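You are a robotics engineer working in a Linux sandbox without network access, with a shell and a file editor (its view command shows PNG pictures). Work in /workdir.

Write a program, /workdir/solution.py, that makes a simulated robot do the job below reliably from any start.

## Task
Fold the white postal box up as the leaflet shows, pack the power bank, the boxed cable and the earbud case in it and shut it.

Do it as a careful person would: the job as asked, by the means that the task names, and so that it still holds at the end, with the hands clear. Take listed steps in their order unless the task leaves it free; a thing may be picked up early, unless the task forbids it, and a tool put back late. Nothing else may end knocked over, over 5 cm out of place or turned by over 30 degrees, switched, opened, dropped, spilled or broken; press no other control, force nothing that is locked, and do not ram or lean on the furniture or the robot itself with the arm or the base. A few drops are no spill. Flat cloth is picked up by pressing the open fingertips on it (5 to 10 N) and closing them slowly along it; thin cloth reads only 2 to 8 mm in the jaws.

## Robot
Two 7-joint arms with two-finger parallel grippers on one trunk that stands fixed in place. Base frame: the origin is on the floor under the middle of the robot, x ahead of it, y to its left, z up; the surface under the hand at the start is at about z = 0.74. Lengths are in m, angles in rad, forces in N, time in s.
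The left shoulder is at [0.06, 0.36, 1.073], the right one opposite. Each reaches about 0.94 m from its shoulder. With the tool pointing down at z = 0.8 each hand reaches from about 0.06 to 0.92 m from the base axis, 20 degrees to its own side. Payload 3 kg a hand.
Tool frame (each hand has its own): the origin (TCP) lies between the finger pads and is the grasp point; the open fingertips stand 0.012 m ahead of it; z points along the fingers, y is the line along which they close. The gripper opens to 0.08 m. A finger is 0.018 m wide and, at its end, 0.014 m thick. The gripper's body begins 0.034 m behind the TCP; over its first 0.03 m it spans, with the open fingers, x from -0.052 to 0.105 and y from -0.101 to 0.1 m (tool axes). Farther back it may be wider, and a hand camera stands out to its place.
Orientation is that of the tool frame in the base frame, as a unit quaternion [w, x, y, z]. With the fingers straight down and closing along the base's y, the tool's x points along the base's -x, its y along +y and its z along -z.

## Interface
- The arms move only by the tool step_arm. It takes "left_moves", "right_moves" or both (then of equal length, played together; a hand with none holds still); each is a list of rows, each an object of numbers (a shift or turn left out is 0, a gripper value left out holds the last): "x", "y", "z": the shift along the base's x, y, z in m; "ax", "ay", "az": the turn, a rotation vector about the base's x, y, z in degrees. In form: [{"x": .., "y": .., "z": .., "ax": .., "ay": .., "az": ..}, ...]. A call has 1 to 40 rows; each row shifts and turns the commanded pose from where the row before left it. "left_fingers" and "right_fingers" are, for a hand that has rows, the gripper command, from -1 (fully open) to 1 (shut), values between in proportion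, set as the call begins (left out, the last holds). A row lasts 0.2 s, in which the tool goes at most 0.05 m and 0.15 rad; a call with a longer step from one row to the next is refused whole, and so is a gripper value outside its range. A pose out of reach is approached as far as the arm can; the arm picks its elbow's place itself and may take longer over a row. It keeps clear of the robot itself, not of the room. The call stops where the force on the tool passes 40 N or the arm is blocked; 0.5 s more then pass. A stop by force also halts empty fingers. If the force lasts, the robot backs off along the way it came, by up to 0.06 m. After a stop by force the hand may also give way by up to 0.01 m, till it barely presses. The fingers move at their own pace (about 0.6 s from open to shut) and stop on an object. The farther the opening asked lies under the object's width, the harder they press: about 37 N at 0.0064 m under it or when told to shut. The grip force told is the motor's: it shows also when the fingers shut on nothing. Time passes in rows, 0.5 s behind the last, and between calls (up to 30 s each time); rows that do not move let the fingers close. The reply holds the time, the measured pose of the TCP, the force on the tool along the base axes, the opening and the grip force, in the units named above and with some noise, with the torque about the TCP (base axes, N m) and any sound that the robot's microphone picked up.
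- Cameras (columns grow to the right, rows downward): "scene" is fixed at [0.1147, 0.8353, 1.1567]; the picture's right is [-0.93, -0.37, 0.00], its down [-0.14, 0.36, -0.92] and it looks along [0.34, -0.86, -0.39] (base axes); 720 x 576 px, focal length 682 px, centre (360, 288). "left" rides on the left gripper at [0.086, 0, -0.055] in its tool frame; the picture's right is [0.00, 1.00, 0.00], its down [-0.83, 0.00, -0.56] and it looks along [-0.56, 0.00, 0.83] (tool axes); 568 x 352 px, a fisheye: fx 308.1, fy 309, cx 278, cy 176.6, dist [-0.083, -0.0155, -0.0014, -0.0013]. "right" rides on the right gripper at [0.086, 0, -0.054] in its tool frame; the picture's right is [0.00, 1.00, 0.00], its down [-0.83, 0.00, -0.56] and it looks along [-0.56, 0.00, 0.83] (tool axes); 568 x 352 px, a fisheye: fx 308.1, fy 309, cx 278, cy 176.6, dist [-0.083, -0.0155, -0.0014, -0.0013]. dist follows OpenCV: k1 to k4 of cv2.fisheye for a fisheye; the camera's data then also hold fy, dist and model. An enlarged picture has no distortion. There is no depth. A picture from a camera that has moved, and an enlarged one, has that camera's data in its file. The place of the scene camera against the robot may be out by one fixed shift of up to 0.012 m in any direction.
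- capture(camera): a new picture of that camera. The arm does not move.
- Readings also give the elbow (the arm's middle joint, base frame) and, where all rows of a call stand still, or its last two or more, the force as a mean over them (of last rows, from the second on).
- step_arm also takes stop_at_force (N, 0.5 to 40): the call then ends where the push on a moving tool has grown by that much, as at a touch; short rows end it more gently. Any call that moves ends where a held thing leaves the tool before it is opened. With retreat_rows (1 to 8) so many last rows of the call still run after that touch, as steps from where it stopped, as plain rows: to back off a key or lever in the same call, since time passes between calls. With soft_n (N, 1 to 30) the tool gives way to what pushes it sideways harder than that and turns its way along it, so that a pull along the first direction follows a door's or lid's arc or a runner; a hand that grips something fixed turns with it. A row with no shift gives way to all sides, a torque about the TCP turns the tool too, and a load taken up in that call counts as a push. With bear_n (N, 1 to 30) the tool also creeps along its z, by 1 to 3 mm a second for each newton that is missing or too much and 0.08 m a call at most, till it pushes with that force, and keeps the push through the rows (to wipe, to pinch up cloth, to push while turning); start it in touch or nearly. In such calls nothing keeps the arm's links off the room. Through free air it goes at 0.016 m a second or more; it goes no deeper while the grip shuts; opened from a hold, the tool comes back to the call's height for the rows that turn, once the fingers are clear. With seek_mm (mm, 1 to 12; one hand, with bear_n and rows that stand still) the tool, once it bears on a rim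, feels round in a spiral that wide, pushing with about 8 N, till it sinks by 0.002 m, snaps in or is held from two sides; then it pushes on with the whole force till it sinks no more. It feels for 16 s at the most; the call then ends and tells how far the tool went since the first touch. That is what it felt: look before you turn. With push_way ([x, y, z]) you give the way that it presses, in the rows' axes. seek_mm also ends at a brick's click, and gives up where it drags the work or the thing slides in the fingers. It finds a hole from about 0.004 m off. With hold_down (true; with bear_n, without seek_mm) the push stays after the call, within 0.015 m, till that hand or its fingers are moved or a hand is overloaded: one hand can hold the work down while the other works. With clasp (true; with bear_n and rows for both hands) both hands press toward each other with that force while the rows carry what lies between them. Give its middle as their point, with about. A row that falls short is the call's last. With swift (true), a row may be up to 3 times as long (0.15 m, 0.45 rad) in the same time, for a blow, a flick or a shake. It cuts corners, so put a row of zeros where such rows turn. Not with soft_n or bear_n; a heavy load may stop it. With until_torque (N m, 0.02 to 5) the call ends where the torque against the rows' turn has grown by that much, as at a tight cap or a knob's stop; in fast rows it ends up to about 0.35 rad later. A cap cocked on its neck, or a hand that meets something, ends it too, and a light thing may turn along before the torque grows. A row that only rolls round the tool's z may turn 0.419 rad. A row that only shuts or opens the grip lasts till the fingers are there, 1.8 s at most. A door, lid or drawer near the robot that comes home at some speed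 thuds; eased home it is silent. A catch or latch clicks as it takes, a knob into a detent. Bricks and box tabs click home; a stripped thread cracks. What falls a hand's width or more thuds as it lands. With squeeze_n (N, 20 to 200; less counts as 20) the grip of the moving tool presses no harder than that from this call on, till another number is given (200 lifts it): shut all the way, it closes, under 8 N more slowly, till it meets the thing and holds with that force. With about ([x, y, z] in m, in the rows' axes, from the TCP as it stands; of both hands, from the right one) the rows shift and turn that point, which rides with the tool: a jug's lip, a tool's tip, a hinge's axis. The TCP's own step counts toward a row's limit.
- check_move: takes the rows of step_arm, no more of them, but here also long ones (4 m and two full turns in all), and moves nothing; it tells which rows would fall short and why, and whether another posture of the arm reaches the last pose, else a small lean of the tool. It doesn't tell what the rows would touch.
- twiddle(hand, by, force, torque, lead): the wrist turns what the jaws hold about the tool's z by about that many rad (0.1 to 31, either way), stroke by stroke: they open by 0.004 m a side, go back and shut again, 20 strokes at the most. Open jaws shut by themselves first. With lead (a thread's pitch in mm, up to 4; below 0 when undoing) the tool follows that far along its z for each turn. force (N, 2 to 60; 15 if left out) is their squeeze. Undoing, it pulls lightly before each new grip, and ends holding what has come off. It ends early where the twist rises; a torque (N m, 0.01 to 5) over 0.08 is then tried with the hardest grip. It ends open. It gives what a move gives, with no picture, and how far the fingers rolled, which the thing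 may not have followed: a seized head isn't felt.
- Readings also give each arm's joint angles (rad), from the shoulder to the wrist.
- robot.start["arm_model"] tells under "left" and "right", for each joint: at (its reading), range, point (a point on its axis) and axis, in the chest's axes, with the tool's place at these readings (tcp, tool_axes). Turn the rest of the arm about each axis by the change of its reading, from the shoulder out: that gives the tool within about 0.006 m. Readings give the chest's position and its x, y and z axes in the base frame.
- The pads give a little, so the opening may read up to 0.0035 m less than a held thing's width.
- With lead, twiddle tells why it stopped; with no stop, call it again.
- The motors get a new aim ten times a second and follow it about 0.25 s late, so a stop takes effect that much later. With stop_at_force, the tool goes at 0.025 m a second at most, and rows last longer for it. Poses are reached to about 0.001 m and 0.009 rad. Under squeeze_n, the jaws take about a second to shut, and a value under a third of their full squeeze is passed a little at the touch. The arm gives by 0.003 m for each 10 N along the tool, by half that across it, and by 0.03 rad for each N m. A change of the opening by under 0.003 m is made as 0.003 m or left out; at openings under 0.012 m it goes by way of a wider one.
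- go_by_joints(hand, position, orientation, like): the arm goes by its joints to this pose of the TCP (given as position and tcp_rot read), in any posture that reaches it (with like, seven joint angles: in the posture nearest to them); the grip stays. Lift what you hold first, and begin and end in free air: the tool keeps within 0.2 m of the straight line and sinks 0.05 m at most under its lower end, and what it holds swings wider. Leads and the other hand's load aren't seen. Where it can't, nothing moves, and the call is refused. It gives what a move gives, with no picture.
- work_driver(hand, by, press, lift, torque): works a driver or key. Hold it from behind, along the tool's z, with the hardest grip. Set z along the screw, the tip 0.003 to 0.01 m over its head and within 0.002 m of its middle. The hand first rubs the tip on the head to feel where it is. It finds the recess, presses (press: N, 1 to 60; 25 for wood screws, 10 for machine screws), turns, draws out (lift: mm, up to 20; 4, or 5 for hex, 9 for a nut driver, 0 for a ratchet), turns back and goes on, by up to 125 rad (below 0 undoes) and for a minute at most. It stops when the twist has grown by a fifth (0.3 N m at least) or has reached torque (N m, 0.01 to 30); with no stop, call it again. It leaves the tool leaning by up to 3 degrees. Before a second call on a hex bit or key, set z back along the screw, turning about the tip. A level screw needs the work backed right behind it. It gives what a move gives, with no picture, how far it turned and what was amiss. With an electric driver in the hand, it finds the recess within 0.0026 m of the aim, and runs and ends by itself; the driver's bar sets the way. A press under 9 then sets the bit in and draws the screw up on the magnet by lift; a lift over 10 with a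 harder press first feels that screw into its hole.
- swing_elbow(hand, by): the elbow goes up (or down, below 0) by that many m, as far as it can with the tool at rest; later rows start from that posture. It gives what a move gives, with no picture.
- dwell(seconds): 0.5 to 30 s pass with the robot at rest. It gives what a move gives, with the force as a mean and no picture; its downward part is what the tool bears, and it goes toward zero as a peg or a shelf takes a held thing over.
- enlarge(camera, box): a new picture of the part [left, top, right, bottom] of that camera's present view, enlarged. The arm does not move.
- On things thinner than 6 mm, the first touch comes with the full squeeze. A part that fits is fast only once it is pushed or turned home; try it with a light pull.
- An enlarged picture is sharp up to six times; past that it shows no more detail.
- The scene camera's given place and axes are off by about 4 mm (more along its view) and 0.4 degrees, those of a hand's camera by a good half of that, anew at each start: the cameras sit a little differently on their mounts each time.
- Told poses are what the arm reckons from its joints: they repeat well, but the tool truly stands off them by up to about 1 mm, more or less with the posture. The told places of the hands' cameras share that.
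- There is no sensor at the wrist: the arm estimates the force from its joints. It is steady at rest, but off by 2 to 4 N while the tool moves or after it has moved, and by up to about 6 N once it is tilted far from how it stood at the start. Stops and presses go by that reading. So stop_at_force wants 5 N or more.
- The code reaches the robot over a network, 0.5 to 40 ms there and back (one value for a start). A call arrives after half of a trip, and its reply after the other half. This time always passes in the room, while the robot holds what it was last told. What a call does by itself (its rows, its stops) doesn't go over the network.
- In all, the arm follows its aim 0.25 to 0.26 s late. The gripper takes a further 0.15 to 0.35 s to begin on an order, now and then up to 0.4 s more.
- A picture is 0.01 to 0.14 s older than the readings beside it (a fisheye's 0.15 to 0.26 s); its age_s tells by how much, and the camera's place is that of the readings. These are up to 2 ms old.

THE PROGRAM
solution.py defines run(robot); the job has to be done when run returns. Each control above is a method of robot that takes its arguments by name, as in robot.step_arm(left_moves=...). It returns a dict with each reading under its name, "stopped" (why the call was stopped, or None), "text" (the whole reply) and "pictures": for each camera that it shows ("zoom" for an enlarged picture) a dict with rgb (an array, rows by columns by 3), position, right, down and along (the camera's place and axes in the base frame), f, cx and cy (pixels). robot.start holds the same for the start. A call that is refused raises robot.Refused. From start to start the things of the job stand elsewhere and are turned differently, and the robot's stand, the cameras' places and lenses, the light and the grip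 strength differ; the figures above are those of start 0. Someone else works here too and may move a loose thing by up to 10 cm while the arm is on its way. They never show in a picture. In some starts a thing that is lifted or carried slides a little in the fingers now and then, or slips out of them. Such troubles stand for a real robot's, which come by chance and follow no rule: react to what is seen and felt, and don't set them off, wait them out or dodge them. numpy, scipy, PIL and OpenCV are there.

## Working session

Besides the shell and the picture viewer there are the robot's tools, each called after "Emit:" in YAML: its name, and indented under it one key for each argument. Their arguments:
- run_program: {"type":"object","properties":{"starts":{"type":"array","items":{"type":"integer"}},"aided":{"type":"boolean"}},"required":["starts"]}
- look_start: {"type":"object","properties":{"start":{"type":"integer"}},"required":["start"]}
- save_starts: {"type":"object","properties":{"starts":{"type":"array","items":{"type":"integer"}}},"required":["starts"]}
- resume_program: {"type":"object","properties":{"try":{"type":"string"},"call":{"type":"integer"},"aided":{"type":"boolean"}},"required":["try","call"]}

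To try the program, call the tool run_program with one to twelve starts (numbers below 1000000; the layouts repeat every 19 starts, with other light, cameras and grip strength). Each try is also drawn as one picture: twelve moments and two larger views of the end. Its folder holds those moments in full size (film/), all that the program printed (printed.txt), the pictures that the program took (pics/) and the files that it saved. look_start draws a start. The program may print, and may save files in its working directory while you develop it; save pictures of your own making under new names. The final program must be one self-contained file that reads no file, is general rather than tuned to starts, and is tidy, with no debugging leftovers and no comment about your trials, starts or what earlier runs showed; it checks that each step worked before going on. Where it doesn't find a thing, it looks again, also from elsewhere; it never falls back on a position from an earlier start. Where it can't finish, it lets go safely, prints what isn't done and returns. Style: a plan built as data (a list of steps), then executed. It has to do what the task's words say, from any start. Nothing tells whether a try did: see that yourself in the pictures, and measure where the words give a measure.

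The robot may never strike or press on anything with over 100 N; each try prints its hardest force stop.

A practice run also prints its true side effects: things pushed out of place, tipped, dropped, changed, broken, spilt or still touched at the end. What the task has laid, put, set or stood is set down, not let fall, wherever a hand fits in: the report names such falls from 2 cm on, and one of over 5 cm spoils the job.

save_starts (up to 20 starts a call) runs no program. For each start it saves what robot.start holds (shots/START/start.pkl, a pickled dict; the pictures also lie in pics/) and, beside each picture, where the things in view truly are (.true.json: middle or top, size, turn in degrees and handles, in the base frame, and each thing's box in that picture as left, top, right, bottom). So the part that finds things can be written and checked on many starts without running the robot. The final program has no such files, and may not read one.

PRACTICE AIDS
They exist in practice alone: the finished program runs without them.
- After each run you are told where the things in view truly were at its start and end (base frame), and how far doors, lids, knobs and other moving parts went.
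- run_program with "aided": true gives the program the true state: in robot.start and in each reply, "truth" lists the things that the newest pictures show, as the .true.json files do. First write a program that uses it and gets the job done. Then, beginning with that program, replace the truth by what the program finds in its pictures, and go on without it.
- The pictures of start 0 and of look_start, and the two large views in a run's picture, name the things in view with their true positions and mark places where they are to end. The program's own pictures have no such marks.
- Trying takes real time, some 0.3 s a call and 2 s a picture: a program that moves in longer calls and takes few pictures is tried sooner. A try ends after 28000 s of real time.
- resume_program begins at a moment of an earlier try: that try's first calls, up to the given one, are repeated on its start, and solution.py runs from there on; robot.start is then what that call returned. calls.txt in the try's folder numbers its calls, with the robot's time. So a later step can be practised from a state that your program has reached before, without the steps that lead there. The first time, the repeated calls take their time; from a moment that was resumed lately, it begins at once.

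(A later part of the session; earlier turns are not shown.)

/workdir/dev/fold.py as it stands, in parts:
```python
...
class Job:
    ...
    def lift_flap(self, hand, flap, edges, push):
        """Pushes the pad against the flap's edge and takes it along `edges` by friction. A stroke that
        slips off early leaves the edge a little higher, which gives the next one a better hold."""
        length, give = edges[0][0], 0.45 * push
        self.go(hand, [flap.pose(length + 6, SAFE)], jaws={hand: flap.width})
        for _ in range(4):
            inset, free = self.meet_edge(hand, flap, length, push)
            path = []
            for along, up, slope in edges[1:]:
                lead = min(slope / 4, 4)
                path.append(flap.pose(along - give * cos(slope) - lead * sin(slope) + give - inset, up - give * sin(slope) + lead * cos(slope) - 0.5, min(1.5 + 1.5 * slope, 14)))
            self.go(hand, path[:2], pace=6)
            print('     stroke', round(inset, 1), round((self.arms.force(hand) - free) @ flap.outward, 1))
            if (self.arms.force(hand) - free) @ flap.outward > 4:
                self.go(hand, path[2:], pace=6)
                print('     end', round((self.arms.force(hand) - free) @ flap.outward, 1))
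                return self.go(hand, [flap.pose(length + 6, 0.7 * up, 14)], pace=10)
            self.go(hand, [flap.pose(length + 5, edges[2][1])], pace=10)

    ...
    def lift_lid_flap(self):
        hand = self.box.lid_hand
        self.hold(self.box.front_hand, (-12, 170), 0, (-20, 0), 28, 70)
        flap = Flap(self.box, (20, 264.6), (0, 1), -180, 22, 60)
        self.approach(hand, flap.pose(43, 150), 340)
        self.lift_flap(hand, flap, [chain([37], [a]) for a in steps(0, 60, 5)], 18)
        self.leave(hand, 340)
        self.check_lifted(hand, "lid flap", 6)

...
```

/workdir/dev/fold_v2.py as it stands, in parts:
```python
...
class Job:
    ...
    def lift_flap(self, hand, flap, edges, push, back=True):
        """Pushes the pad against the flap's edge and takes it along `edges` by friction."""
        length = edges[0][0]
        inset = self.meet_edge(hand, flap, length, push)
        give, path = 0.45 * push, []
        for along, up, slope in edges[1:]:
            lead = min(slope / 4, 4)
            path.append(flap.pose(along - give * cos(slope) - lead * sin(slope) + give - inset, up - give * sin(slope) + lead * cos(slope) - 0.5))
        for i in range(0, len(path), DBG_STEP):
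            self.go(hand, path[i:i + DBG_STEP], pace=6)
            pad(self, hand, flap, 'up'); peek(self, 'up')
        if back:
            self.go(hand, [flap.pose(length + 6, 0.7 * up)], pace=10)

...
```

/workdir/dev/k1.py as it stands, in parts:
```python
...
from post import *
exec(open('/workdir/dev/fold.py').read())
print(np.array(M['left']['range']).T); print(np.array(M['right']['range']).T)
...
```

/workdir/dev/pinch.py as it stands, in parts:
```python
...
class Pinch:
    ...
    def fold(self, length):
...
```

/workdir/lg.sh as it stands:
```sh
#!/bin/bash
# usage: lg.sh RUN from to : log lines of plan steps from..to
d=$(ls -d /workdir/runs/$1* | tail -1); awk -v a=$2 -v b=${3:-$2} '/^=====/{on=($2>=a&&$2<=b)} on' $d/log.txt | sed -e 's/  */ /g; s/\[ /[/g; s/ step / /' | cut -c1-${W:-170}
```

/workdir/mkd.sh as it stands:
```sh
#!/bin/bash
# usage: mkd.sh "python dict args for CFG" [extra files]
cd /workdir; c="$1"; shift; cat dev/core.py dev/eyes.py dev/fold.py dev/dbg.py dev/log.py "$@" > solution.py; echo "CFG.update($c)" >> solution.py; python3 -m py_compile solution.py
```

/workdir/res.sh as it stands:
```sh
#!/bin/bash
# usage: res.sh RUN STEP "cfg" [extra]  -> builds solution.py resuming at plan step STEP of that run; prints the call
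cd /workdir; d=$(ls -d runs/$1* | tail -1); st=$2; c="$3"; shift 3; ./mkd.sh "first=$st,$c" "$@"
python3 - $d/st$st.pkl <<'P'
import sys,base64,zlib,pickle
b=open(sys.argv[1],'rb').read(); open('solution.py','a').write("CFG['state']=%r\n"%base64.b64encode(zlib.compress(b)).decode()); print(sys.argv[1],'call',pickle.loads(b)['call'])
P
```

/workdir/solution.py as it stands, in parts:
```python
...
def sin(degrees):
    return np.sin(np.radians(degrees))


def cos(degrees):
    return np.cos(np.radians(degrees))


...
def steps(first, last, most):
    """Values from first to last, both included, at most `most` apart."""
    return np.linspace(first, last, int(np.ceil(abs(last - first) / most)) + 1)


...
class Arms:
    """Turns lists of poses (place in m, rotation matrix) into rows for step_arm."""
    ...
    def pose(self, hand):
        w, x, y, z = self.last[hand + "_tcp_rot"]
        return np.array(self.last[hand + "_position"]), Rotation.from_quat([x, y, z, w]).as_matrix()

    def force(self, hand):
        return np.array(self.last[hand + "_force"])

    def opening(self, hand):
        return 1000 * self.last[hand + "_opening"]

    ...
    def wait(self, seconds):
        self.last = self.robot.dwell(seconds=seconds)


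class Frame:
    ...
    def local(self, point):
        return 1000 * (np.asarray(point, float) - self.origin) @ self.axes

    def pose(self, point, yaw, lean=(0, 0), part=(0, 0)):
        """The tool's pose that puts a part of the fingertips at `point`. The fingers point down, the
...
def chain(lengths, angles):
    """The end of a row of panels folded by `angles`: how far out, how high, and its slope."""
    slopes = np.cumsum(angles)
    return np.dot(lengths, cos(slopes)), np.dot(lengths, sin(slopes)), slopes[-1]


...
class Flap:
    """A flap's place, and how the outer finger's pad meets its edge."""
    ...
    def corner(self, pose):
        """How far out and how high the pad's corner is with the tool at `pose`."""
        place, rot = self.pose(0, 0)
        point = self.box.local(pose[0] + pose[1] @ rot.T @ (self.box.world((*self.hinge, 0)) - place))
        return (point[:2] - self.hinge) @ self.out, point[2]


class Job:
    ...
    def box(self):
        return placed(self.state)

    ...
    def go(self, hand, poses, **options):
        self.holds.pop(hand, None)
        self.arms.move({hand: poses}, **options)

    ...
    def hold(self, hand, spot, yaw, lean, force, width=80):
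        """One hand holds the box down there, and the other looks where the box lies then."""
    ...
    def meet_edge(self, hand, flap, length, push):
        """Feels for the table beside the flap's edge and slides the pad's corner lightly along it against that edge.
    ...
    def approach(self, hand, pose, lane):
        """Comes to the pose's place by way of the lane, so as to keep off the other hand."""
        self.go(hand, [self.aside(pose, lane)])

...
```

```bash
cd /workdir && ./lg.sh 078 20 | sed -n 10,42p | sed -e 's/W \[[^]]*\] F\[[^]]*\] o70//; s/j6.*//' | paste - - - | cut -c1-200; ./lg.sh 078 25 | sed -n 9,40p| cut -c1-130
```

```text
384 t607  *L [11.6 277.2 84.4] F[2 -1 -1] o60 	385 t608  *L [12. 275.9 12.3] F[0 -3 -2] o60 	386 t610  *L [11.6 276.2 5.1] F[-2 1 6] o59 
387 t610  *L [11.6 275.9 5.4] F[-1 0 3] o59 	388 t611  *L [11.8 271.1 5.6] F[2 0 1] o59 	389 t612  *L [11.8 270.8 5.4] F[1 2 4] o59 
390 t613  *L [12. 270.3 5.4] F[0 10 6] o60 	391 t614  *L [12. 270.2 5.4] F[2 8 3] o60 	392 t615  *L [12.3 269.1 5.6] F[1 13 5] o61 
393 t615  *L [12.4 268.7 5.5] F[1 14 5] o61 	394 t617  *L [13.8 263.7 17.6] F[0 -3 -2] o60 	395 t618  *L [11.8 277.8 11.5] F[0 -1 0] o60 
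396 t618  *L [11.7 277.2 12.6] F[1 -1 -3] o60 	397 t620  *L [11.3 275.9 5.2] F[-2 0 6] o59 	398 t620  *L [11.4 276.1 5.3] F[1 -3 2] o60 
399 t622  *L [11.6 271.4 5.6] F[1 0 1] o59 	400 t622  *L [11.6 271.4 5.4] F[1 0 3] o60 	401 t623  *L [11.4 269.4 5.4] F[0 3 4] o60 
402 t624  *L [11.6 268.7 5.4] F[-3 12 6] o60 	403 t625  *L [11.7 268.7 5.4] F[-1 10 3] o60 	404 t626  *L [12. 267.8 5.7] F[-1 15 4] o61 
405 t627  *L [13.7 261.7 17.5] F[0 -3 -1] o60 	406 t628  *L [11.9 278. 11.5] F[1 -2 0] o60 	407 t629  *L [11.8 278.1 12.3] F[4 -2 -2] o60 
408 t630  *L [11.1 277.2 5. ] F[-1 0 5] o59 	409 t631  *L [11.2 277.1 5.2] F[0 -1 3] o60 	410 t632  *L [11.2 272. 5.5] F[1 -1 1] o60 
411 t633  *L [11.2 271.9 5.3] F[0 0 3] o60 	412 t634  *L [11.6 269.1 5.3] F[1 3 5] o59 	413 t635  *L [11.7 268.6 5.5] F[1 9 5] o60 
414 t636  *L [11.6 268. 5.4] F[0 16 7] o60 	415 t636  *L [11.6 267.8 5.5] F[0 15 4] o61 	416 t638  *L [13.8 261.7 18.2] F[2 -3 -1] o60 
 LOOK (560, 'left') [1.2 1.9 -0.1] | x 0.5049 y 0.0554 yaw 179.60
562 t847 *W [0.4 -77.6 55.9] F[-1 0 -3] o80 j6 0.3 0.8
563 t848 *W [0.5 -77. 48.3] F[-4 -2 20] o80 j6 0.3 0.8
564 t850 W [0.6 -77. 48.4] F[-4 -3 20] o80 *L [-0.8 220.2 190.7] F[-1 -3 0] o80 j6 0.3 1.1
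 LOOK (565, 'right') [0.4 0.7 0.1] | x 0.5040 y 0.0562 yaw 179.67
567 t852 W [1.5 -76.2 48.3] F[-4 -3 20] o80 *L [-1.4 332.5 171.5] F[0 -1 -2] o80 j6 0.3 0.9
568 t854 go_b W [1.5 -76.2 48.4] F[-4 -3 19] o80 *L [-0.9 329.9 169.7] F[-1 -3 0] o80 j6 0.3 1.2
569 t856 W [1.5 -76.2 48.3] F[-5 -2 21] o80 *L [0.2 254.7 12.4] F[0 -2 -2] o80 j6 0.3 1.0
570 t858 W [1.6 -76.1 48.3] F[-5 -2 20] o80 *L [0.3 225.6 4.1] F[-1 7 3] o80 j6 0.3 1.0
571 t861 W [1.6 -76.2 48.3] F[-4 -2 20] o80 *L [0.5 220.9 49.1] F[0 9 0] o80 j6 0.3 0.9
572 t864 W [2.2 -77.2 48.6] F[-5 -5 20] o80 *L [0.1 185.7 115. ] F[-2 0 0] o80 j6 0.3 0.7
573 t868 W [2.3 -77.1 48.6] F[-4 -4 20] o80 *L [-0.5 97.7 182.3] F[0 -2 -1] o80 j6 0.3 0.8
574 t872 W [2.3 -77.1 48.6] F[-4 -4 20] o80 *L [-1.4 -2.6 186.3] F[-1 -2 -1] o80 j6 0.3 0.7
575 t874 W [2.3 -77.1 48.6] F[-5 -5 20] o80 *L [-1.6 -45.6 157.7] F[1 1 1] o80 j6 0.3 0.5
576 t878 W [2.4 -77. 48.6] F[-4 -5 20] o80 *L [-0.7 51.1 75.8] F[0 -2 -2] o80 j6 0.3 0.3
577 t880 W [2.5 -78.6 47.7] F[-2 -7 18] o80 *L [0.1 45. 54.9] F[1 5 6] o79 j6 0.3 0.5
578 t882 *W [0.4 -112.4 74.2] F[-2 1 -3] o80 j6 0.4 0.6
579 t886 *W [1.1 -69. 63.1] F[0 -5 1] o80 j6 0.3 0.6
580 t887 *W [0.6 -72.5 54.1] F[-1 -1 -3] o80 *L [-0.5 39.5 46.4] F[0 0 4] o80 j6 0.3 0.7
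581 t889 *W [0.5 -138.2 86.4] F[0 2 -2] o80 j6 0.4 0.7
582 t891 *L [-0.4 38.9 41. ] F[-2 1 8] o80 j6 0.4 0.8
583 t895 *L [-0.6 38.9 170. ] F[0 -2 -2] o80 j6 0.4 1.0
584 t897 *W [0.8 -125.7 170.3] F[0 1 -3] o80 j6 0.9 1.0
 LOOK (585, 'left') [1.2 2.2 -0.1] bwall=88/69 lid=92/60 lflap=86/-0 | x 0.5054 y 0.0553 yaw 179.74
```

```bash
cd /workdir && cat > dev/x1.py <<'E'

def flapnow(j,hand,name='white postal box lid flap'):
    r=j.robot.r.capture(camera=hand)
    return [t['now'] for t in r['truth'] if t['name']==name][0]
def lift_lid_flap(j):
    hand=j.box.lid_hand; j.state['near wing']=94
    j.hold(j.box.front_hand,(-12,170),0,(-20,0),28,70)
    j.approach(hand,Flap(j.box,(20,264.6),(0,1),-180,22,60).pose(43,150),340)
    for aside,push,rows,tilt,lead,creep in VAR:
        flap=Flap(j.box,(20,264.6),(0,1),-180,aside,60)
        j.go(hand,[flap.pose(43,25)],jaws={hand:60})
        inset,free=j.meet_edge(hand,flap,37,push)
        c0=flap.corner(j.arms.pose(hand)); a0=flap.corner(j.arms.aim[hand]); f0=(j.arms.force(hand)-free)@j.box.axes
        up=6.0
        j.go(hand,[flap.pose(36.5-inset+lead,up,tilt)],pace=(np.linalg.norm(flap.pose(36.5-inset+lead,up,tilt)[0]-j.arms.aim[hand][0])*1000+.01)/rows,spin=8.5)
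        c1=flap.corner(j.arms.pose(hand)); f1=(j.arms.force(hand)-free)@j.box.axes; a=flapnow(j,hand)
        if creep: j.arms.wait(creep); a2=flapnow(j,hand)
        print(aside,push,rows,tilt,lead,'| in %.1f'%inset,np.array(c0),'cmdz %.1f'%a0[1],f0[1:],'->',np.array(c1),f1[1:],'edge %.1f'%(37*sin(a)),'%.1f'%(37*sin(a2)) if creep else '')
        j.go(hand,[flap.pose(44,8)],pace=10)
Job.lift_lid_flap=lift_lid_flap
E
./res.sh 077 20 "truth=False,last=20" dev/x1.py; echo "VAR=[(22,13,1,1.5,0,3),(22,13,5,1.5,0,0),(22,8,1,1.5,0,3),(22,8,5,1.5,0,0),(22,18,1,1.5,0,0),(22,18,5,1.5,0,0),(22,13,1,1.5,2,0),(22,13,1,8,0,3),(22,8,1,8,0,0),(8,13,1,1.5,0,3),(8,8,1,1.5,0,0),(1,13,1,1.5,0,3),(1,8,1,1.5,0,0),(1,18,1,1.5,0,0)]" >> solution.py
```

```text
runs/077_start7/st20.pkl call 374
```

Emit:
resume_program:
  try: "077_start7"
  call: 374
  aided: true

```text
start 7: the program ran to its end; ended at 754 s after 178 calls; force stops 0; side effects: post box lid is still touched; picture: runs/079_start7/film.png
truly, at the start (base frame, m): white postal box middle [0.511, 0.1, 0.741], turned 178.0 degrees; power bank middle [0.564, 0.424, 0.75], turned -126.0 degrees; white postal box inside top [0.511, 0.098, 0.743], turned 178.0 degrees; boxed cable middle [0.449, -0.3, 0.75], turned -57.0 degrees; earbud case middle [0.679, -0.266, 0.75], turned -43.0 degrees; white postal box lid flap middle [0.501, -0.183, 0.741], turned to 0.0 degrees (shut 90.0, open 0.0); white postal box left lid wing middle [0.618, -0.101, 0.741], turned to 0.0 degrees (shut 90.0, open 0.0); white postal box inner wall middle [0.516, 0.25, 0.741], turned to 0.0 degrees (shut 90.0, open 0.0); white postal box lid middle [0.504, -0.094, 0.741], turned to 0.0 degrees (shut 90.0, open 0.0);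 white postal box wall top middle [0.516, 0.225, 0.741], turned to -0.0 degrees (shut 90.0, open 0.0); white postal box front wall middle [0.515, 0.199, 0.741], turned to -0.0 degrees (shut 90.0, open 0.0); white postal box left front ear middle [0.639, 0.197, 0.741], turned to -0.0 degrees (shut 90.0, open 0.0); white postal box right front ear middle [0.391, 0.206, 0.741], turned to -0.0 degrees (shut 90.0, open 0.0); white postal box right lid wing middle [0.39, -0.092, 0.741], turned to 0.0 degrees (shut 90.0, open 0.0); white postal box left back ear middle [0.631, -0.003, 0.741], turned to 0.0 degrees (shut 90.0, open 0.0); white postal box back wall middle [0.507, 0.0, 0.741], turned to -0.0 degrees (shut 90.0, open 0.0)
truly, at the end (base frame, m): white postal box middle [0.503, 0.058, 0.742], turned 179.0 degrees; white postal box inside top [0.503, 0.057, 0.743], turned 179.0 degrees; boxed cable middle [0.451, -0.383, 0.75], turned -180.0 degrees; earbud case middle [0.699, -0.363, 0.75], turned 0.0 degrees; white postal box lid flap middle [0.5, -0.224, 0.742], turned to 0.4 degrees (shut 90.0, open 0.0); white postal box lid middle [0.501, -0.135, 0.741], turned to 0.1 degrees (shut 90.0, open 0.0); white postal box back wall middle [0.502, -0.041, 0.741], turned to -0.1 degrees (shut 90.0, open 0.0); white postal box right lid wing middle [0.405, -0.137, 0.759], turned to 94.4 degrees (shut 90.0, open 0.0); white postal box left lid wing middle [0.597, -0.139, 0.759], turned to 93.5 degrees (shut 90.0, open 0.0); white postal box right back ear middle [0.426, -0.014, 0.764], turned to 90.0 degrees (shut 90.0, open 0.0); white postal box left back ear middle [0.578, -0.016, 0.764], turned to 89.9 degrees (shut 90.0, open 0.0); white postal box right side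 middle [0.402, 0.06, 0.764], turned to 90.1 degrees (shut 90.0, open 0.0); white postal box left side middle [0.605, 0.057, 0.764], turned to 90.2 degrees (shut 90.0, open 0.0); white postal box inner wall middle [0.504, 0.128, 0.765], turned to 97.6 degrees (shut 90.0, open 0.0); white postal box wall top middle [0.504, 0.132, 0.787], turned to 81.4 degrees (shut 90.0, open 0.0); white postal box front wall middle [0.504, 0.135, 0.764], turned to 89.4 degrees (shut 90.0, open 0.0)
truly, parts that move: white postal box lid flap turns from 90 (shut) to 0 (open) degrees: 0 at the start, 0 to 8 on the way, 0.4 at the end; white postal box left lid wing turns from 90 (shut) to 0 (open) degrees: 0 at the start, 0 to 93.5 on the way, 93.5 at the end; white postal box inner wall turns from 90 (shut) to 0 (open) degrees: 0 at the start, 0 to 97.6 on the way, 97.6 at the end; white postal box lid turns from 90 (shut) to 0 (open) degrees: 0 at the start, 0 to 0.1 on the way, 0.1 at the end; white postal box wall top turns from 90 (shut) to 0 (open) degrees: -0 at the start, -0 to 81.4 on the way, 81.4 at the end; white postal box front wall turns from 90 (shut) to 0 (open) degrees: -0 at the start, -0 to 89.4 on the way, 89.4 at the end; white postal box left front ear turns from 90 (shut) to 0 (open) degrees: -0 at the start, -0 to -0 on the way, -0 at the end; white postal box right front ear turns from 90 (shut) to 0 (open) degrees: -0 at the start, -0 to -0 on the way, -0 at the end
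20 lift the lid's flap call 374 t=594
22 13 1 1.5 0 | in 7.1 [35.   1.8] cmdz -0.2 [11.2  6.6] -> [34.5  4.9] [ 9.8 -1.4] edge 4.1 4.1
22 13 5 1.5 0 | in 1.5 [37.3  0.9] cmdz -2.0 [4.9 9.3] -> [35.7  5.9] [ 1.2 -0.5] edge 0.6 
22 8 1 1.5 0 | in 4.4 [35.8  1.2] cmdz -0.8 [6.8 6. ] -> [35.2  4.9] [ 3.2 -3.5] edge 3.8 3.8
22 8 5 1.5 0 | in 5.8 [35.4  1.2] cmdz -0.1 [7.4 5.7] -> [35.1  4.7] [ 6.4 -0.2] edge 3.9 
22 18 1 1.5 0 | in 13.1 [33.3  1.7] cmdz 0.4 [17.3  4.3] -> [32.1  5.2] [15.9 -2.9] edge 4.8 
22 18 5 1.5 0 | in 8.5 [34.   1.4] cmdz -1.3 [7.8 5.6] -> [33.2  5.7] [ 2.3 -2.6] edge 4.6 
22 13 1 1.5 2 | in 10.2 [34.1  1.3] cmdz -0.7 [12.9  4.6] -> [34.   4.9] [ 3.8 -7.2] edge 4.0 
22 13 1 8 0 | in 11.6 [33.7  1.7] cmdz -0.1 [13.5  3.4] -> [33.1  6. ] [ 9.6 -3. ] edge 5.0 5.1
22 8 1 8 0 | in 10.3 [34.4  1.2] cmdz -1.0 [8.2 6. ] -> [33.3  5.7] [ 7.2 -1.4] edge 4.7 
8 13 1 1.5 0 | in 2.8 [46.  1.] cmdz -0.1 [14.1  3.3] -> [45.8  3.1] [10.6 -8.5] edge 0.3 0.3
8 8 1 1.5 0 | in 1.5 [46.4  0.9] cmdz -0.3 [11.7  5.4] -> [46.1  3. ] [ 8.3 -9.1] edge 0.3 
1 13 1 1.5 0 | in 2.5 [46.1  0.9] cmdz -0.4 [12.5  5.3] -> [45.7  3. ] [10.3 -9.9] edge 0.3 0.3
1 8 1 1.5 0 | in 1.5 [45.9  1. ] cmdz -0.1 [13.1  1.3] -> [45.9  3.5] [ 9.5 -8.2] edge 0.3 
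1 18 1 1.5 0 | in 4.1 [45.3  1. ] cmdz -0.2 [18.9  3. ] -> [45.2  3.1] [16.8 -6.7] edge 0.3 
END call 533 t=754
```

```bash
cd /workdir && cat > dev/x1.py <<'E'

def flapnow(j,hand,name='white postal box lid flap'):
    r=j.robot.r.capture(camera=hand)
    return [t['now'] for t in r['truth'] if t['name']==name][0]
def lift_lid_flap(j):
    hand=j.box.lid_hand; j.state['near wing']=94
    j.hold(j.box.front_hand,(-12,170),0,(-20,0),28,70)
    j.approach(hand,Flap(j.box,(20,264.6),(0,1),-180,22,60).pose(43,150),340)
    for push,leadmax,last in VAR:
        flap=Flap(j.box,(20,264.6),(0,1),-180,22,60)
        j.go(hand,[flap.pose(43,25)],jaws={hand:60})
        inset,free=j.meet_edge(hand,flap,37,push); give=0.45*push
        def rep(tag):
            c=np.array(flap.corner(j.arms.pose(hand))); f=((j.arms.force(hand)-free)@j.box.axes)[1:]; a=flapnow(j,hand); R=np.array([[cos(a),sin(a)],[-sin(a),cos(a)]])
            print(tag,'a=%.1f'%a,'corner r,t',R@(c-[0,1.4]),'cmd',R@(np.array(flap.corner(j.arms.aim[hand]))-[0,1.4]),'F',R@f,'o=%.1f'%j.arms.opening(hand),'holdY %.1f'%j.box.local(j.arms.pose(j.box.front_hand)[0])[1])
            return a
        rep('push %d in %.1f'%(push,inset))
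        for slope in steps(0,last,5)[1:]:
            along,up,_=chain([37],[slope]); lead=min(slope/4,leadmax)
            j.go(hand,[flap.pose(along - give * cos(slope) - lead * sin(slope) + give - inset, up - give * sin(slope) + lead * cos(slope) - 0.5)],pace=6)
            if rep('  %d'%slope)<slope-12: break
        j.go(hand,[flap.pose(44,12)],pace=10)
Job.lift_lid_flap=lift_lid_flap
E
./res.sh 077 20 "truth=False,last=20" dev/x1.py; echo "VAR=[(18,4,50),(10,4,50)]" >> solution.py
```

```text
runs/077_start7/st20.pkl call 374
```

Emit:
resume_program:
  try: "077_start7"
  call: 374
  aided: true

```text
start 7: the program ran to its end; ended at 628 s after 43 calls; force stops 0; side effects: post box lid is still touched; picture: runs/080_start7/film.png
truly, at the start (base frame, m): white postal box middle [0.511, 0.1, 0.741], turned 178.0 degrees; power bank middle [0.564, 0.424, 0.75], turned -126.0 degrees; white postal box inside top [0.511, 0.098, 0.743], turned 178.0 degrees; boxed cable middle [0.449, -0.3, 0.75], turned -57.0 degrees; earbud case middle [0.679, -0.266, 0.75], turned -43.0 degrees; white postal box lid flap middle [0.501, -0.183, 0.741], turned to 0.0 degrees (shut 90.0, open 0.0); white postal box left lid wing middle [0.618, -0.101, 0.741], turned to 0.0 degrees (shut 90.0, open 0.0); white postal box inner wall middle [0.516, 0.25, 0.741], turned to 0.0 degrees (shut 90.0, open 0.0); white postal box lid middle [0.504, -0.094, 0.741], turned to 0.0 degrees (shut 90.0, open 0.0); white postal box wall top middle [0.516, 0.225, 0.741], turned to -0.0 degrees (shut 90.0, open 0.0); white postal box front wall middle [0.515, 0.199, 0.741], turned to -0.0 degrees (shut 90.0, open 0.0); white postal box left front ear middle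 [0.639, 0.197, 0.741], turned to -0.0 degrees (shut 90.0, open 0.0); white postal box right front ear middle [0.391, 0.206, 0.741], turned to -0.0 degrees (shut 90.0, open 0.0); white postal box right lid wing middle [0.39, -0.092, 0.741], turned to 0.0 degrees (shut 90.0, open 0.0); white postal box left back ear middle [0.631, -0.003, 0.741], turned to 0.0 degrees (shut 90.0, open 0.0); white postal box back wall middle [0.507, 0.0, 0.741], turned to -0.0 degrees (shut 90.0, open 0.0)
truly, at the end (base frame, m): white postal box middle [0.503, 0.057, 0.742], turned 179.0 degrees; white postal box inside top [0.503, 0.055, 0.743], turned 179.0 degrees; boxed cable middle [0.451, -0.383, 0.75], turned -180.0 degrees; earbud case middle [0.699, -0.363, 0.75], turned 0.0 degrees; white postal box lid middle [0.501, -0.136, 0.741], turned to 0.0 degrees (shut 90.0, open 0.0); white postal box lid flap middle [0.5, -0.226, 0.742], turned to 0.4 degrees (shut 90.0, open 0.0); white postal box back wall middle [0.502, -0.042, 0.741], turned to -0.0 degrees (shut 90.0, open 0.0); white postal box right lid wing middle [0.405, -0.138, 0.759], turned to 94.5 degrees (shut 90.0, open 0.0); white postal box left lid wing middle [0.597, -0.14, 0.759], turned to 93.5 degrees (shut 90.0, open 0.0); white postal box right back ear middle [0.426, -0.015, 0.764], turned to 90.1 degrees (shut 90.0, open 0.0); white postal box left back ear middle [0.578, -0.017, 0.764], turned to 89.9 degrees (shut 90.0, open 0.0); white postal box right side middle [0.401, 0.058, 0.764], turned to 90.1 degrees (shut 90.0, open 0.0); white postal box left side middle [0.604, 0.056, 0.764], turned to 90.2 degrees (shut 90.0, open 0.0); white postal box inner wall middle [0.504, 0.127, 0.765], turned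 to 97.6 degrees (shut 90.0, open 0.0); white postal box wall top middle [0.504, 0.13, 0.787], turned to 81.4 degrees (shut 90.0, open 0.0); white postal box front wall middle [0.504, 0.134, 0.764], turned to 89.4 degrees (shut 90.0, open 0.0)
truly, parts that move: white postal box lid flap turns from 90 (shut) to 0 (open) degrees: 0 at the start, 0 to 14.6 on the way, 0.4 at the end; white postal box left lid wing turns from 90 (shut) to 0 (open) degrees: 0 at the start, 0 to 93.5 on the way, 93.5 at the end; white postal box inner wall turns from 90 (shut) to 0 (open) degrees: 0 at the start, 0 to 97.6 on the way, 97.6 at the end; white postal box lid turns from 90 (shut) to 0 (open) degrees: 0 at the start, 0 to 0.1 on the way, 0 at the end; white postal box wall top turns from 90 (shut) to 0 (open) degrees: -0 at the start, -0 to 81.4 on the way, 81.4 at the end; white postal box front wall turns from 90 (shut) to 0 (open) degrees: -0 at the start, -0 to 89.4 on the way, 89.4 at the end; white postal box left front ear turns from 90 (shut) to 0 (open) degrees: -0 at the start, -0 to -0 on the way, -0 at the end; white postal box right front ear turns from 90 (shut) to 0 (open) degrees: -0 at the start, -0 to -0 on the way, -0 at the end
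20 lift the lid's flap call 374 t=594
push 18 in 9.2 a=1.1 corner r,t [34.5 -0.3] cmd [27.7 -2.8] F [16.6  6.9] o=60.5 holdY 170.4
  5 a=3.3 corner r,t [34.  -0.2] cmd [27.6  0.3] F [15.2 -0.1] o=61.5 holdY 170.3
  10 a=8.9 corner r,t [33.6  0.1] cmd [27.5  1.3] F [15.4 -4.4] o=61.5 holdY 170.0
  15 a=14.6 corner r,t [33.5  0.7] cmd [27.3  2.4] F [12.5 -5.5] o=61.5 holdY 169.9
  20 a=0.0 corner r,t [24.8 11.4] cmd [24.7 11.7] F [ 2.  -0.8] o=59.6 holdY 169.9
push 10 in 6.3 a=0.2 corner r,t [34.6 -0.3] cmd [30.7 -2.2] F [9.1 4.1] o=59.6 holdY 170.0
  5 a=3.1 corner r,t [34.   0.1] cmd [30.5  0.5] F [ 7.6 -2.9] o=60.6 holdY 170.0
  10 a=8.9 corner r,t [34.1  0.3] cmd [30.3  1.5] F [ 5.6 -4.4] o=60.5 holdY 170.0
  15 a=0.4 corner r,t [29.9  9.9] cmd [28.7  9.9] F [ 0.2 -3. ] o=59.6 holdY 170.0
END call 408 t=628
```

```bash
cd /workdir && python3 - <<'P'
s=open('dev/x1.py').read()
s=s.replace("""        for slope in steps""","""        c=flap.corner(j.arms.aim[hand])
        for dz in (4,8):
            j.go(hand,[flap.pose(c[0],c[1]-dz)],pace=3); rep('dig %d'%dz)
        for slope in steps""")
open('dev/x1.py','w').write(s)
P
./res.sh 077 20 "truth=False,last=20" dev/x1.py; echo "VAR=[(14,4,50)]" >> solution.py
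```

```text
runs/077_start7/st20.pkl call 374
```

Emit:
resume_program:
  try: "077_start7"
  call: 374
  aided: true

```text
start 7: the program ran to its end; ended at 619 s after 29 calls; force stops 0; side effects: post box lid is still touched; picture: runs/081_start7/film.png
truly, at the start (base frame, m): white postal box middle [0.511, 0.1, 0.741], turned 178.0 degrees; power bank middle [0.564, 0.424, 0.75], turned -126.0 degrees; white postal box inside top [0.511, 0.098, 0.743], turned 178.0 degrees; boxed cable middle [0.449, -0.3, 0.75], turned -57.0 degrees; earbud case middle [0.679, -0.266, 0.75], turned -43.0 degrees; white postal box lid flap middle [0.501, -0.183, 0.741], turned to 0.0 degrees (shut 90.0, open 0.0); white postal box left lid wing middle [0.618, -0.101, 0.741], turned to 0.0 degrees (shut 90.0, open 0.0); white postal box inner wall middle [0.516, 0.25, 0.741], turned to 0.0 degrees (shut 90.0, open 0.0); white postal box lid middle [0.504, -0.094, 0.741], turned to 0.0 degrees (shut 90.0, open 0.0); white postal box wall top middle [0.516, 0.225, 0.741], turned to -0.0 degrees (shut 90.0, open 0.0); white postal box front wall middle [0.515, 0.199, 0.741], turned to -0.0 degrees (shut 90.0, open 0.0); white postal box left front ear middle [0.639, 0.197, 0.741], turned to -0.0 degrees (shut 90.0, open 0.0); white postal box right front ear middle [0.391, 0.206, 0.741], turned to -0.0 degrees (shut 90.0, open 0.0); white postal box right lid wing middle [0.39, -0.092, 0.741], turned to 0.0 degrees (shut 90.0, open 0.0); white postal box left back ear middle [0.631, -0.003, 0.741], turned to 0.0 degrees (shut 90.0, open 0.0); white postal box back wall middle [0.507, 0.0, 0.741], turned to -0.0 degrees (shut 90.0, open 0.0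)
truly, at the end (base frame, m): white postal box middle [0.503, 0.057, 0.742], turned 179.0 degrees; white postal box inside top [0.503, 0.055, 0.743], turned 179.0 degrees; boxed cable middle [0.451, -0.383, 0.75], turned -180.0 degrees; earbud case middle [0.699, -0.363, 0.75], turned 0.0 degrees; white postal box lid middle [0.501, -0.136, 0.741], turned to 0.1 degrees (shut 90.0, open 0.0); white postal box lid flap middle [0.5, -0.226, 0.741], turned to 0.0 degrees (shut 90.0, open 0.0); white postal box back wall middle [0.502, -0.042, 0.741], turned to -0.0 degrees (shut 90.0, open 0.0); white postal box right lid wing middle [0.405, -0.138, 0.759], turned to 94.5 degrees (shut 90.0, open 0.0); white postal box left lid wing middle [0.597, -0.14, 0.759], turned to 93.5 degrees (shut 90.0, open 0.0); white postal box right back ear middle [0.426, -0.015, 0.764], turned to 90.1 degrees (shut 90.0, open 0.0); white postal box left back ear middle [0.578, -0.017, 0.764], turned to 89.9 degrees (shut 90.0, open 0.0); white postal box right side middle [0.402, 0.058, 0.764], turned to 90.1 degrees (shut 90.0, open 0.0); white postal box left side middle [0.604, 0.056, 0.764], turned to 90.2 degrees (shut 90.0, open 0.0); white postal box inner wall middle [0.504, 0.127, 0.765], turned to 97.6 degrees (shut 90.0, open 0.0); white postal box wall top middle [0.504, 0.131, 0.787], turned to 81.4 degrees (shut 90.0, open 0.0); white postal box front wall middle [0.504, 0.134, 0.764], turned to 89.4 degrees (shut 90.0, open 0.0)
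truly, parts that move: white postal box lid flap turns from 90 (shut) to 0 (open) degrees: 0 at the start, 0 to 9.5 on the way, 0 at the end; white postal box left lid wing turns from 90 (shut) to 0 (open) degrees: 0 at the start, 0 to 93.5 on the way, 93.5 at the end; white postal box inner wall turns from 90 (shut) to 0 (open) degrees: 0 at the start, 0 to 97.6 on the way, 97.6 at the end; white postal box lid turns from 90 (shut) to 0 (open) degrees: 0 at the start, 0 to 0.1 on the way, 0.1 at the end; white postal box wall top turns from 90 (shut) to 0 (open) degrees: -0 at the start, -0 to 81.4 on the way, 81.4 at the end; white postal box front wall turns from 90 (shut) to 0 (open) degrees: -0 at the start, -0 to 89.4 on the way, 89.4 at the end; white postal box left front ear turns from 90 (shut) to 0 (open) degrees: -0 at the start, -0 to -0 on the way, -0 at the end; white postal box right front ear turns from 90 (shut) to 0 (open) degrees: -0 at the start, -0 to -0 on the way, -0 at the end
20 lift the lid's flap call 374 t=594
push 14 in 7.5 a=1.0 corner r,t [35.2 -0.5] cmd [29.4 -2.5] F [12.6  4.6] o=60.1 holdY 170.9
dig 4 a=0.0 corner r,t [34.9 -0.6] cmd [29.5 -6. ] F [15.4 16.1] o=60.1 holdY 170.6
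dig 8 a=0.0 corner r,t [34.9 -0.6] cmd [ 29.5 -10. ] F [17.2 25. ] o=60.1 holdY 170.6
  5 a=3.0 corner r,t [34.5 -0.3] cmd [29.3  0.5] F [ 8.8 -1.3] o=61.0 holdY 170.6
  10 a=9.5 corner r,t [34.  -0.1] cmd [29.1  1.1] F [ 8.4 -3.1] o=61.0 holdY 170.6
  15 a=0.0 corner r,t [28.8  9.8] cmd [27.4  9.7] F [ 0.4 -2.2] o=59.6 holdY 170.5
END call 397 t=619
```

```bash
cd /workdir && python3 - <<'P'
s=open('dev/x1.py').read()
s=s.replace("for dz in (4,8):","for dz in ():")
s=s.replace("""            j.go(hand,[flap.pose(along - give * cos(slope) - lead * sin(slope) + give - inset, up - give * sin(slope) + lead * cos(slope) - 0.5)],pace=6)""","""            g=give+min(slope*0.35,5)
            j.go(hand,[flap.pose(along - g * cos(slope) - lead * sin(slope) + give - inset, up - g * sin(slope) + lead * cos(slope) - 0.5)],pace=6)""")
open('dev/x1.py','w').write(s)
P
./res.sh 077 20 "truth=False,last=20" dev/x1.py; echo "VAR=[(17,4,50)]" >> solution.py
```

```text
runs/077_start7/st20.pkl call 374
```

Emit:
resume_program:
  try: "077_start7"
  call: 374
  aided: true

```text
start 7: the program ran to its end; ended at 625 s after 41 calls; force stops 0; side effects: post box lid is still touched; picture: runs/082_start7/film.png
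truly, at the start (base frame, m): white postal box middle [0.511, 0.1, 0.741], turned 178.0 degrees; power bank middle [0.564, 0.424, 0.75], turned -126.0 degrees; white postal box inside top [0.511, 0.098, 0.743], turned 178.0 degrees; boxed cable middle [0.449, -0.3, 0.75], turned -57.0 degrees; earbud case middle [0.679, -0.266, 0.75], turned -43.0 degrees; white postal box lid flap middle [0.501, -0.183, 0.741], turned to 0.0 degrees (shut 90.0, open 0.0); white postal box left lid wing middle [0.618, -0.101, 0.741], turned to 0.0 degrees (shut 90.0, open 0.0); white postal box inner wall middle [0.516, 0.25, 0.741], turned to 0.0 degrees (shut 90.0, open 0.0); white postal box lid middle [0.504, -0.094, 0.741], turned to 0.0 degrees (shut 90.0, open 0.0); white postal box wall top middle [0.516, 0.225, 0.741], turned to -0.0 degrees (shut 90.0, open 0.0); white postal box front wall middle [0.515, 0.199, 0.741], turned to -0.0 degrees (shut 90.0, open 0.0); white postal box left front ear middle [0.639, 0.197, 0.741], turned to -0.0 degrees (shut 90.0, open 0.0); white postal box right front ear middle [0.391, 0.206, 0.741], turned to -0.0 degrees (shut 90.0, open 0.0); white postal box right lid wing middle [0.39, -0.092, 0.741], turned to 0.0 degrees (shut 90.0, open 0.0); white postal box left back ear middle [0.631, -0.003, 0.741], turned to 0.0 degrees (shut 90.0, open 0.0); white postal box back wall middle [0.507, 0.0, 0.741], turned to -0.0 degrees (shut 90.0, open 0.0)
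truly, at the end (base frame, m): white postal box middle [0.502, 0.059, 0.742], turned 180.0 degrees; white postal box inside top [0.502, 0.057, 0.743], turned 180.0 degrees; boxed cable middle [0.451, -0.383, 0.75], turned -180.0 degrees; earbud case middle [0.699, -0.363, 0.75], turned 0.0 degrees; white postal box lid flap middle [0.501, -0.223, 0.748], turned to 21.1 degrees (shut 90.0, open 0.0); white postal box lid middle [0.501, -0.134, 0.741], turned to 0.0 degrees (shut 90.0, open 0.0); white postal box back wall middle [0.502, -0.04, 0.741], turned to -0.0 degrees (shut 90.0, open 0.0); white postal box right lid wing middle [0.405, -0.137, 0.759], turned to 94.5 degrees (shut 90.0, open 0.0); white postal box left lid wing middle [0.597, -0.137, 0.759], turned to 93.5 degrees (shut 90.0, open 0.0); white postal box right back ear middle [0.426, -0.014, 0.764], turned to 90.1 degrees (shut 90.0, open 0.0); white postal box left back ear middle [0.578, -0.014, 0.764], turned to 89.9 degrees (shut 90.0, open 0.0); white postal box right side middle [0.4, 0.06, 0.764], turned to 90.1 degrees (shut 90.0, open 0.0); white postal box left side middle [0.603, 0.059, 0.764], turned to 90.2 degrees (shut 90.0, open 0.0); white postal box inner wall middle [0.502, 0.129, 0.765], turned to 97.6 degrees (shut 90.0, open 0.0); white postal box wall top middle [0.502, 0.133, 0.787], turned to 81.4 degrees (shut 90.0, open 0.0); white postal box front wall middle [0.502, 0.136, 0.764], turned to 89.4 degrees (shut 90.0, open 0.0)
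truly, parts that move: white postal box lid flap turns from 90 (shut) to 0 (open) degrees: 0 at the start, 0 to 47.8 on the way, 21.1 at the end; white postal box left lid wing turns from 90 (shut) to 0 (open) degrees: 0 at the start, 0 to 93.5 on the way, 93.5 at the end; white postal box inner wall turns from 90 (shut) to 0 (open) degrees: 0 at the start, 0 to 97.6 on the way, 97.6 at the end; white postal box lid turns from 90 (shut) to 0 (open) degrees: 0 at the start, 0 to 0.1 on the way, 0 at the end; white postal box wall top turns from 90 (shut) to 0 (open) degrees: -0 at the start, -0 to 81.4 on the way, 81.4 at the end; white postal box front wall turns from 90 (shut) to 0 (open) degrees: -0 at the start, -0 to 89.4 on the way, 89.4 at the end; white postal box left front ear turns from 90 (shut) to 0 (open) degrees: -0 at the start, -0 to -0 on the way, -0 at the end; white postal box right front ear turns from 90 (shut) to 0 (open) degrees: -0 at the start, -0 to -0 on the way, -0 at the end
20 lift the lid's flap call 374 t=594
push 17 in 9.9 a=1.4 corner r,t [34.  -0.7] cmd [27.1 -2.6] F [17.4  7.2] o=60.5 holdY 170.0
  5 a=3.9 corner r,t [32.7 -0.5] cmd [25.2  0. ] F [16.8 -1.9] o=61.7 holdY 169.4
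  10 a=9.1 corner r,t [31.5  0.1] cmd [23.3  1.4] F [18.8 -4.2] o=62.0 holdY 168.3
  15 a=14.4 corner r,t [30.6  0.7] cmd [21.7  2.7] F [21.  -5.9] o=62.3 holdY 167.9
  20 a=18.6 corner r,t [30.8  1.2] cmd [21.5  3.5] F [21.5 -6.1] o=62.2 holdY 167.8
  25 a=21.9 corner r,t [30.7  1.7] cmd [21.3  4.4] F [21.3 -6.6] o=62.3 holdY 167.8
  30 a=26.0 corner r,t [30.9  1.9] cmd [21.2  5. ] F [22.1 -9.2] o=62.3 holdY 167.8
  35 a=29.7 corner r,t [31.3  2.3] cmd [21.   5.7] F [22.  -7.4] o=62.3 holdY 167.8
  40 a=33.3 corner r,t [31.4  2.8] cmd [20.8  6.5] F [24.  -8.1] o=62.3 holdY 167.8
  45 a=39.3 corner r,t [31.6  3. ] cmd [20.9  6.3] F [24.3 -7.5] o=62.4 holdY 167.8
  50 a=47.8 corner r,t [32.1  3.8] cmd [21.3  5.3] F [24.8 -3.5] o=62.2 holdY 167.8
END call 404 t=625
```

```bash
cd /workdir && python3 - <<'P'
p='/workdir/dev/fold.py'; s=open(p).read()
s=s.replace('''                lead = min(slope / 4, 4)
                path.append(flap.pose(along - give * cos(slope) - lead * sin(slope) + give - inset, up - give * sin(slope) + lead * cos(slope) - 0.5, min(1.5 + 1.5 * slope, 14)))
''','''                deep, lead = give + min(slope / 3, 5), min(slope / 4, 4)
                path.append(flap.pose(along - deep * cos(slope) - lead * sin(slope) + give - inset, up - deep * sin(slope) + lead * cos(slope) - 0.5))
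''')
s=s.replace("0.7 * up, 14)]","0.7 * up)]")
s=s.replace("steps(0, 60, 5)], 18)","steps(0, 60, 5)], 17)")
open(p,'w').write(s)
P
cat > dev/x2.py <<'E'

def angles(j,tag=''):
    T={t['name'][17:]:t for t in j.robot.r.capture(camera='scene')['truth']}
    g=lambda k:T[k]['now'] if k in T else np.nan
    w,l,f=g('back wall'),g('lid'),g('lid flap'); a=j.arms
    o=np.array([76.6+45*cos(w)+143*cos(w+l),1.4+45*sin(w)+143*sin(w+l)]); e=o+37*np.array([cos(w+l+f),sin(w+l+f)])
    tip=lambda h:j.box.local(a.pose(h)[0]+a.pose(h)[1][:,2]*.012)[1:]
    print('  %s w%.0f l%.0f f%.0f'%(tag,w,l,f),'hinge',o,'edge',e,'W',tip(j.box.front_hand),(a.force(j.box.front_hand)@j.box.axes)[1:].round(),'L',tip(j.box.lid_hand),(a.force(j.box.lid_hand)@j.box.axes)[1:].round(),'box',j.box.local(T['']['centre'])[:2] if '' in T else '')
_mv=Arms.move; TRACE=[]
def _move(a,*k,**kw):
    try: _mv(a,*k,**kw)
    finally:
        if TRACE: angles(_SPY.job,str(_SPY.n))
Arms.move=_move
E
./res.sh 078 25 "truth=False" dev/x2.py; cat >> solution.py <<'E'
_s=Job.swing_lid
def swing_lid(j): TRACE.append(1); _s(j)
Job.swing_lid=swing_lid
E
```

```text
runs/078_start7/st25.pkl call 552
```

Emit:
resume_program:
  try: "078_start7"
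  call: 552
  aided: true

```text
start 7: the program ran to its end; ended at 901 s after 50 calls; force stops 0; side effects: post box flap is still touched; picture: runs/083_start7/film.png
truly, at the start (base frame, m): white postal box middle [0.511, 0.1, 0.741], turned 178.0 degrees; power bank middle [0.564, 0.424, 0.75], turned -126.0 degrees; white postal box inside top [0.511, 0.098, 0.743], turned 178.0 degrees; boxed cable middle [0.449, -0.3, 0.75], turned -57.0 degrees; earbud case middle [0.679, -0.266, 0.75], turned -43.0 degrees; white postal box lid flap middle [0.501, -0.183, 0.741], turned to 0.0 degrees (shut 90.0, open 0.0); white postal box left lid wing middle [0.618, -0.101, 0.741], turned to 0.0 degrees (shut 90.0, open 0.0); white postal box inner wall middle [0.516, 0.25, 0.741], turned to 0.0 degrees (shut 90.0, open 0.0); white postal box lid middle [0.504, -0.094, 0.741], turned to 0.0 degrees (shut 90.0, open 0.0); white postal box wall top middle [0.516, 0.225, 0.741], turned to -0.0 degrees (shut 90.0, open 0.0); white postal box front wall middle [0.515, 0.199, 0.741], turned to -0.0 degrees (shut 90.0, open 0.0); white postal box left front ear middle [0.639, 0.197, 0.741], turned to -0.0 degrees (shut 90.0, open 0.0); white postal box right front ear middle [0.391, 0.206, 0.741], turned to -0.0 degrees (shut 90.0, open 0.0); white postal box right lid wing middle [0.39, -0.092, 0.741], turned to 0.0 degrees (shut 90.0, open 0.0); white postal box left back ear middle [0.631, -0.003, 0.741], turned to 0.0 degrees (shut 90.0, open 0.0); white postal box back wall middle [0.507, 0.0, 0.741], turned to -0.0 degrees (shut 90.0, open 0.0)
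truly, at the end (base frame, m): white postal box middle [0.504, 0.058, 0.741], turned -180.0 degrees; power bank middle [0.453, 0.055, 0.753], turned -89.0 degrees; white postal box inside top [0.504, 0.057, 0.743], turned -180.0 degrees; boxed cable middle [0.556, 0.054, 0.753], turned -90.0 degrees; earbud case middle [0.503, 0.084, 0.753], turned 90.0 degrees; white postal box lid flap middle [0.504, 0.065, 0.91], turned to 0.4 degrees (shut 90.0, open 0.0); white postal box lid middle [0.504, 0.01, 0.84], turned to 59.8 degrees (shut 90.0, open 0.0); white postal box right lid wing middle [0.408, 0.025, 0.831], turned to 93.6 degrees (shut 90.0, open 0.0); white postal box left lid wing middle [0.6, 0.025, 0.831], turned to 91.9 degrees (shut 90.0, open 0.0); white postal box wall top middle [0.504, 0.132, 0.787], turned to 81.5 degrees (shut 90.0, open 0.0); white postal box back wall middle [0.504, -0.027, 0.763], turned to 68.6 degrees (shut 90.0, open 0.0); white postal box front wall middle [0.504, 0.135, 0.764], turned to 89.4 degrees (shut 90.0, open 0.0); white postal box inner wall middle [0.504, 0.128, 0.765], turned to 97.5 degrees (shut 90.0, open 0.0); white postal box right back ear middle [0.428, -0.015, 0.764], turned to 89.3 degrees (shut 90.0, open 0.0); white postal box left back ear middle [0.581, -0.016, 0.764], turned to 88.0 degrees (shut 90.0, open 0.0); white postal box right side middle [0.402, 0.058, 0.764], turned to 89.7 degrees (shut 90.0, open 0.0)
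truly, parts that move: white postal box lid flap turns from 90 (shut) to 0 (open) degrees: 0 at the start, -50.2 to 119.9 on the way, 0.4 at the end; white postal box left lid wing turns from 90 (shut) to 0 (open) degrees: 0 at the start, 0 to 93.5 on the way, 91.9 at the end; white postal box inner wall turns from 90 (shut) to 0 (open) degrees: 0 at the start, 0 to 97.6 on the way, 97.5 at the end; white postal box lid turns from 90 (shut) to 0 (open) degrees: 0 at the start, 0 to 88.1 on the way, 59.8 at the end; white postal box wall top turns from 90 (shut) to 0 (open) degrees: -0 at the start, -0 to 81.5 on the way, 81.5 at the end; white postal box front wall turns from 90 (shut) to 0 (open) degrees: -0 at the start, -0 to 90.6 on the way, 89.4 at the end; white postal box left front ear turns from 90 (shut) to 0 (open) degrees: -0 at the start, -0 to 90.8 on the way, 89.6 at the end; white postal box right front ear turns from 90 (shut) to 0 (open) degrees: -0 at the start, -0 to -0 on the way, -0 at the end
25 shut the lid call 552 t=836
  569 w-0 l0 f59 hinge [264.6   1.4] edge [283.4  33.2] W [-75.6  48.9] [-3. 23.] L [254.6  13.2] [-0. -1.] box [ -1.6 -26.7]
  570 w-0 l0 f89 hinge [264.6   1.4] edge [265.2  38.4] W [-75.6  48.9] [-3. 23.] L [225.5   4. ] [ 5. -0.] box [ -1.6 -26.7]
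  571 w6 l9 f70 hinge [259.7  42.2] edge [263.4  79. ] W [-75.6  48.9] [-3. 22.] L [220.8  50. ] [7. 1.] box [ -1.6 -26.7]
  572 w22 l18 f60 hinge [228.3 109.4] edge [222.4 145.9] W [-75.9  48.8] [-3. 23.] L [186.2 115.2] [-1. -2.] box [ -1.6 -26.7]
  573 w58 l18 f60 hinge [135.6 178.2] edge [109.4 204.3] W [-75.8  48.8] [-3. 23.] L [ 98.3 182.3] [-1.  0.] box [ -1.6 -26.7]
  574 w91 l21 f60 hinge [ 24.2 179.6] edge [-12.3 185.5] W [-76.6  48.9] [-2. 23.] L [ -2.6 186. ] [-1. -0.] box [ -1.6 -26.7]
  575 w91 l49 f58 hinge [-32.4 139.5] edge [-67.7 128.1] W [-76.9  48.9] [-4. 23.] L [-45.  157.5] [0. 1.] box [ -1.6 -26.7]
  576 w76 l60 f46 hinge [-14.5 145.1] edge [-51.4 143.9] W [-76.7  48.9] [-3. 23.] L [51.9 81.8] [ 0. 20.] box [ -1.6 -26.7]
  577 w91 l68 f-47 hinge [-57.5  97.4] edge [-71.5 131.7] W [-79.8  45.7] [-11.  13.] L [44.7 53.6] [6. 7.] box [ -0.6 -26.7]
  578 w91 l71 f-7 hinge [-59.5  91.8] edge [-92.9 107.6] W [-112.6   74.2] [ 0. -2.] L [42.7 51.3] [-1.  1.] box [ -1.6 -27.7]
  579 w86 l81 f-44 hinge [-59.6  78. ] edge [-79.9 108.9] W [-68.7  63. ] [-5.  0.] L [44.2 51.1] [3. 1.] box [ -0.6 -26.7]
  580 w89 l82 f-50 hinge [-64.  68.] edge [-83.2  99.7] W [-72.2  53.7] [-2. -3.] L [40.2 46.4] [-0.  5.] box [ -1.6 -26.7]
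  581 w90 l83 f-7 hinge [-65.1  63.6] edge [-101.1   72.4] W [-137.7   86.3] [-1. -2.] L [40.2 44.3] [-3. -0.] box [ -1.6 -27.7]
  582 w90 l88 f-7 hinge [-66.8  49.9] edge [-103.4   55.2] W [-138.1   86.3] [-0. -2.] L [38.9 40.9] [0. 9.] box [ -1.6 -27.7]
  583 w70 l59 f-3 hinge [  2.6 154.8] edge [-19.  184.9] W [-138.    86.2] [-0. -3.] L [ 38.  168.6] [-2. -2.] box [ -1.6 -27.7]
  584 w69 l60 f0 hinge [  4.2 155.4] edge [-19.  184.2] W [-126.   170.5] [-1. -2.] L [ 38.3 168.6] [-2. -1.] box [ -1.6 -27.7]
     look 585 [1.3 1.4 0.2] bwall=88/69 lid=92/60 lflap=86/0
END call 586 t=901
```

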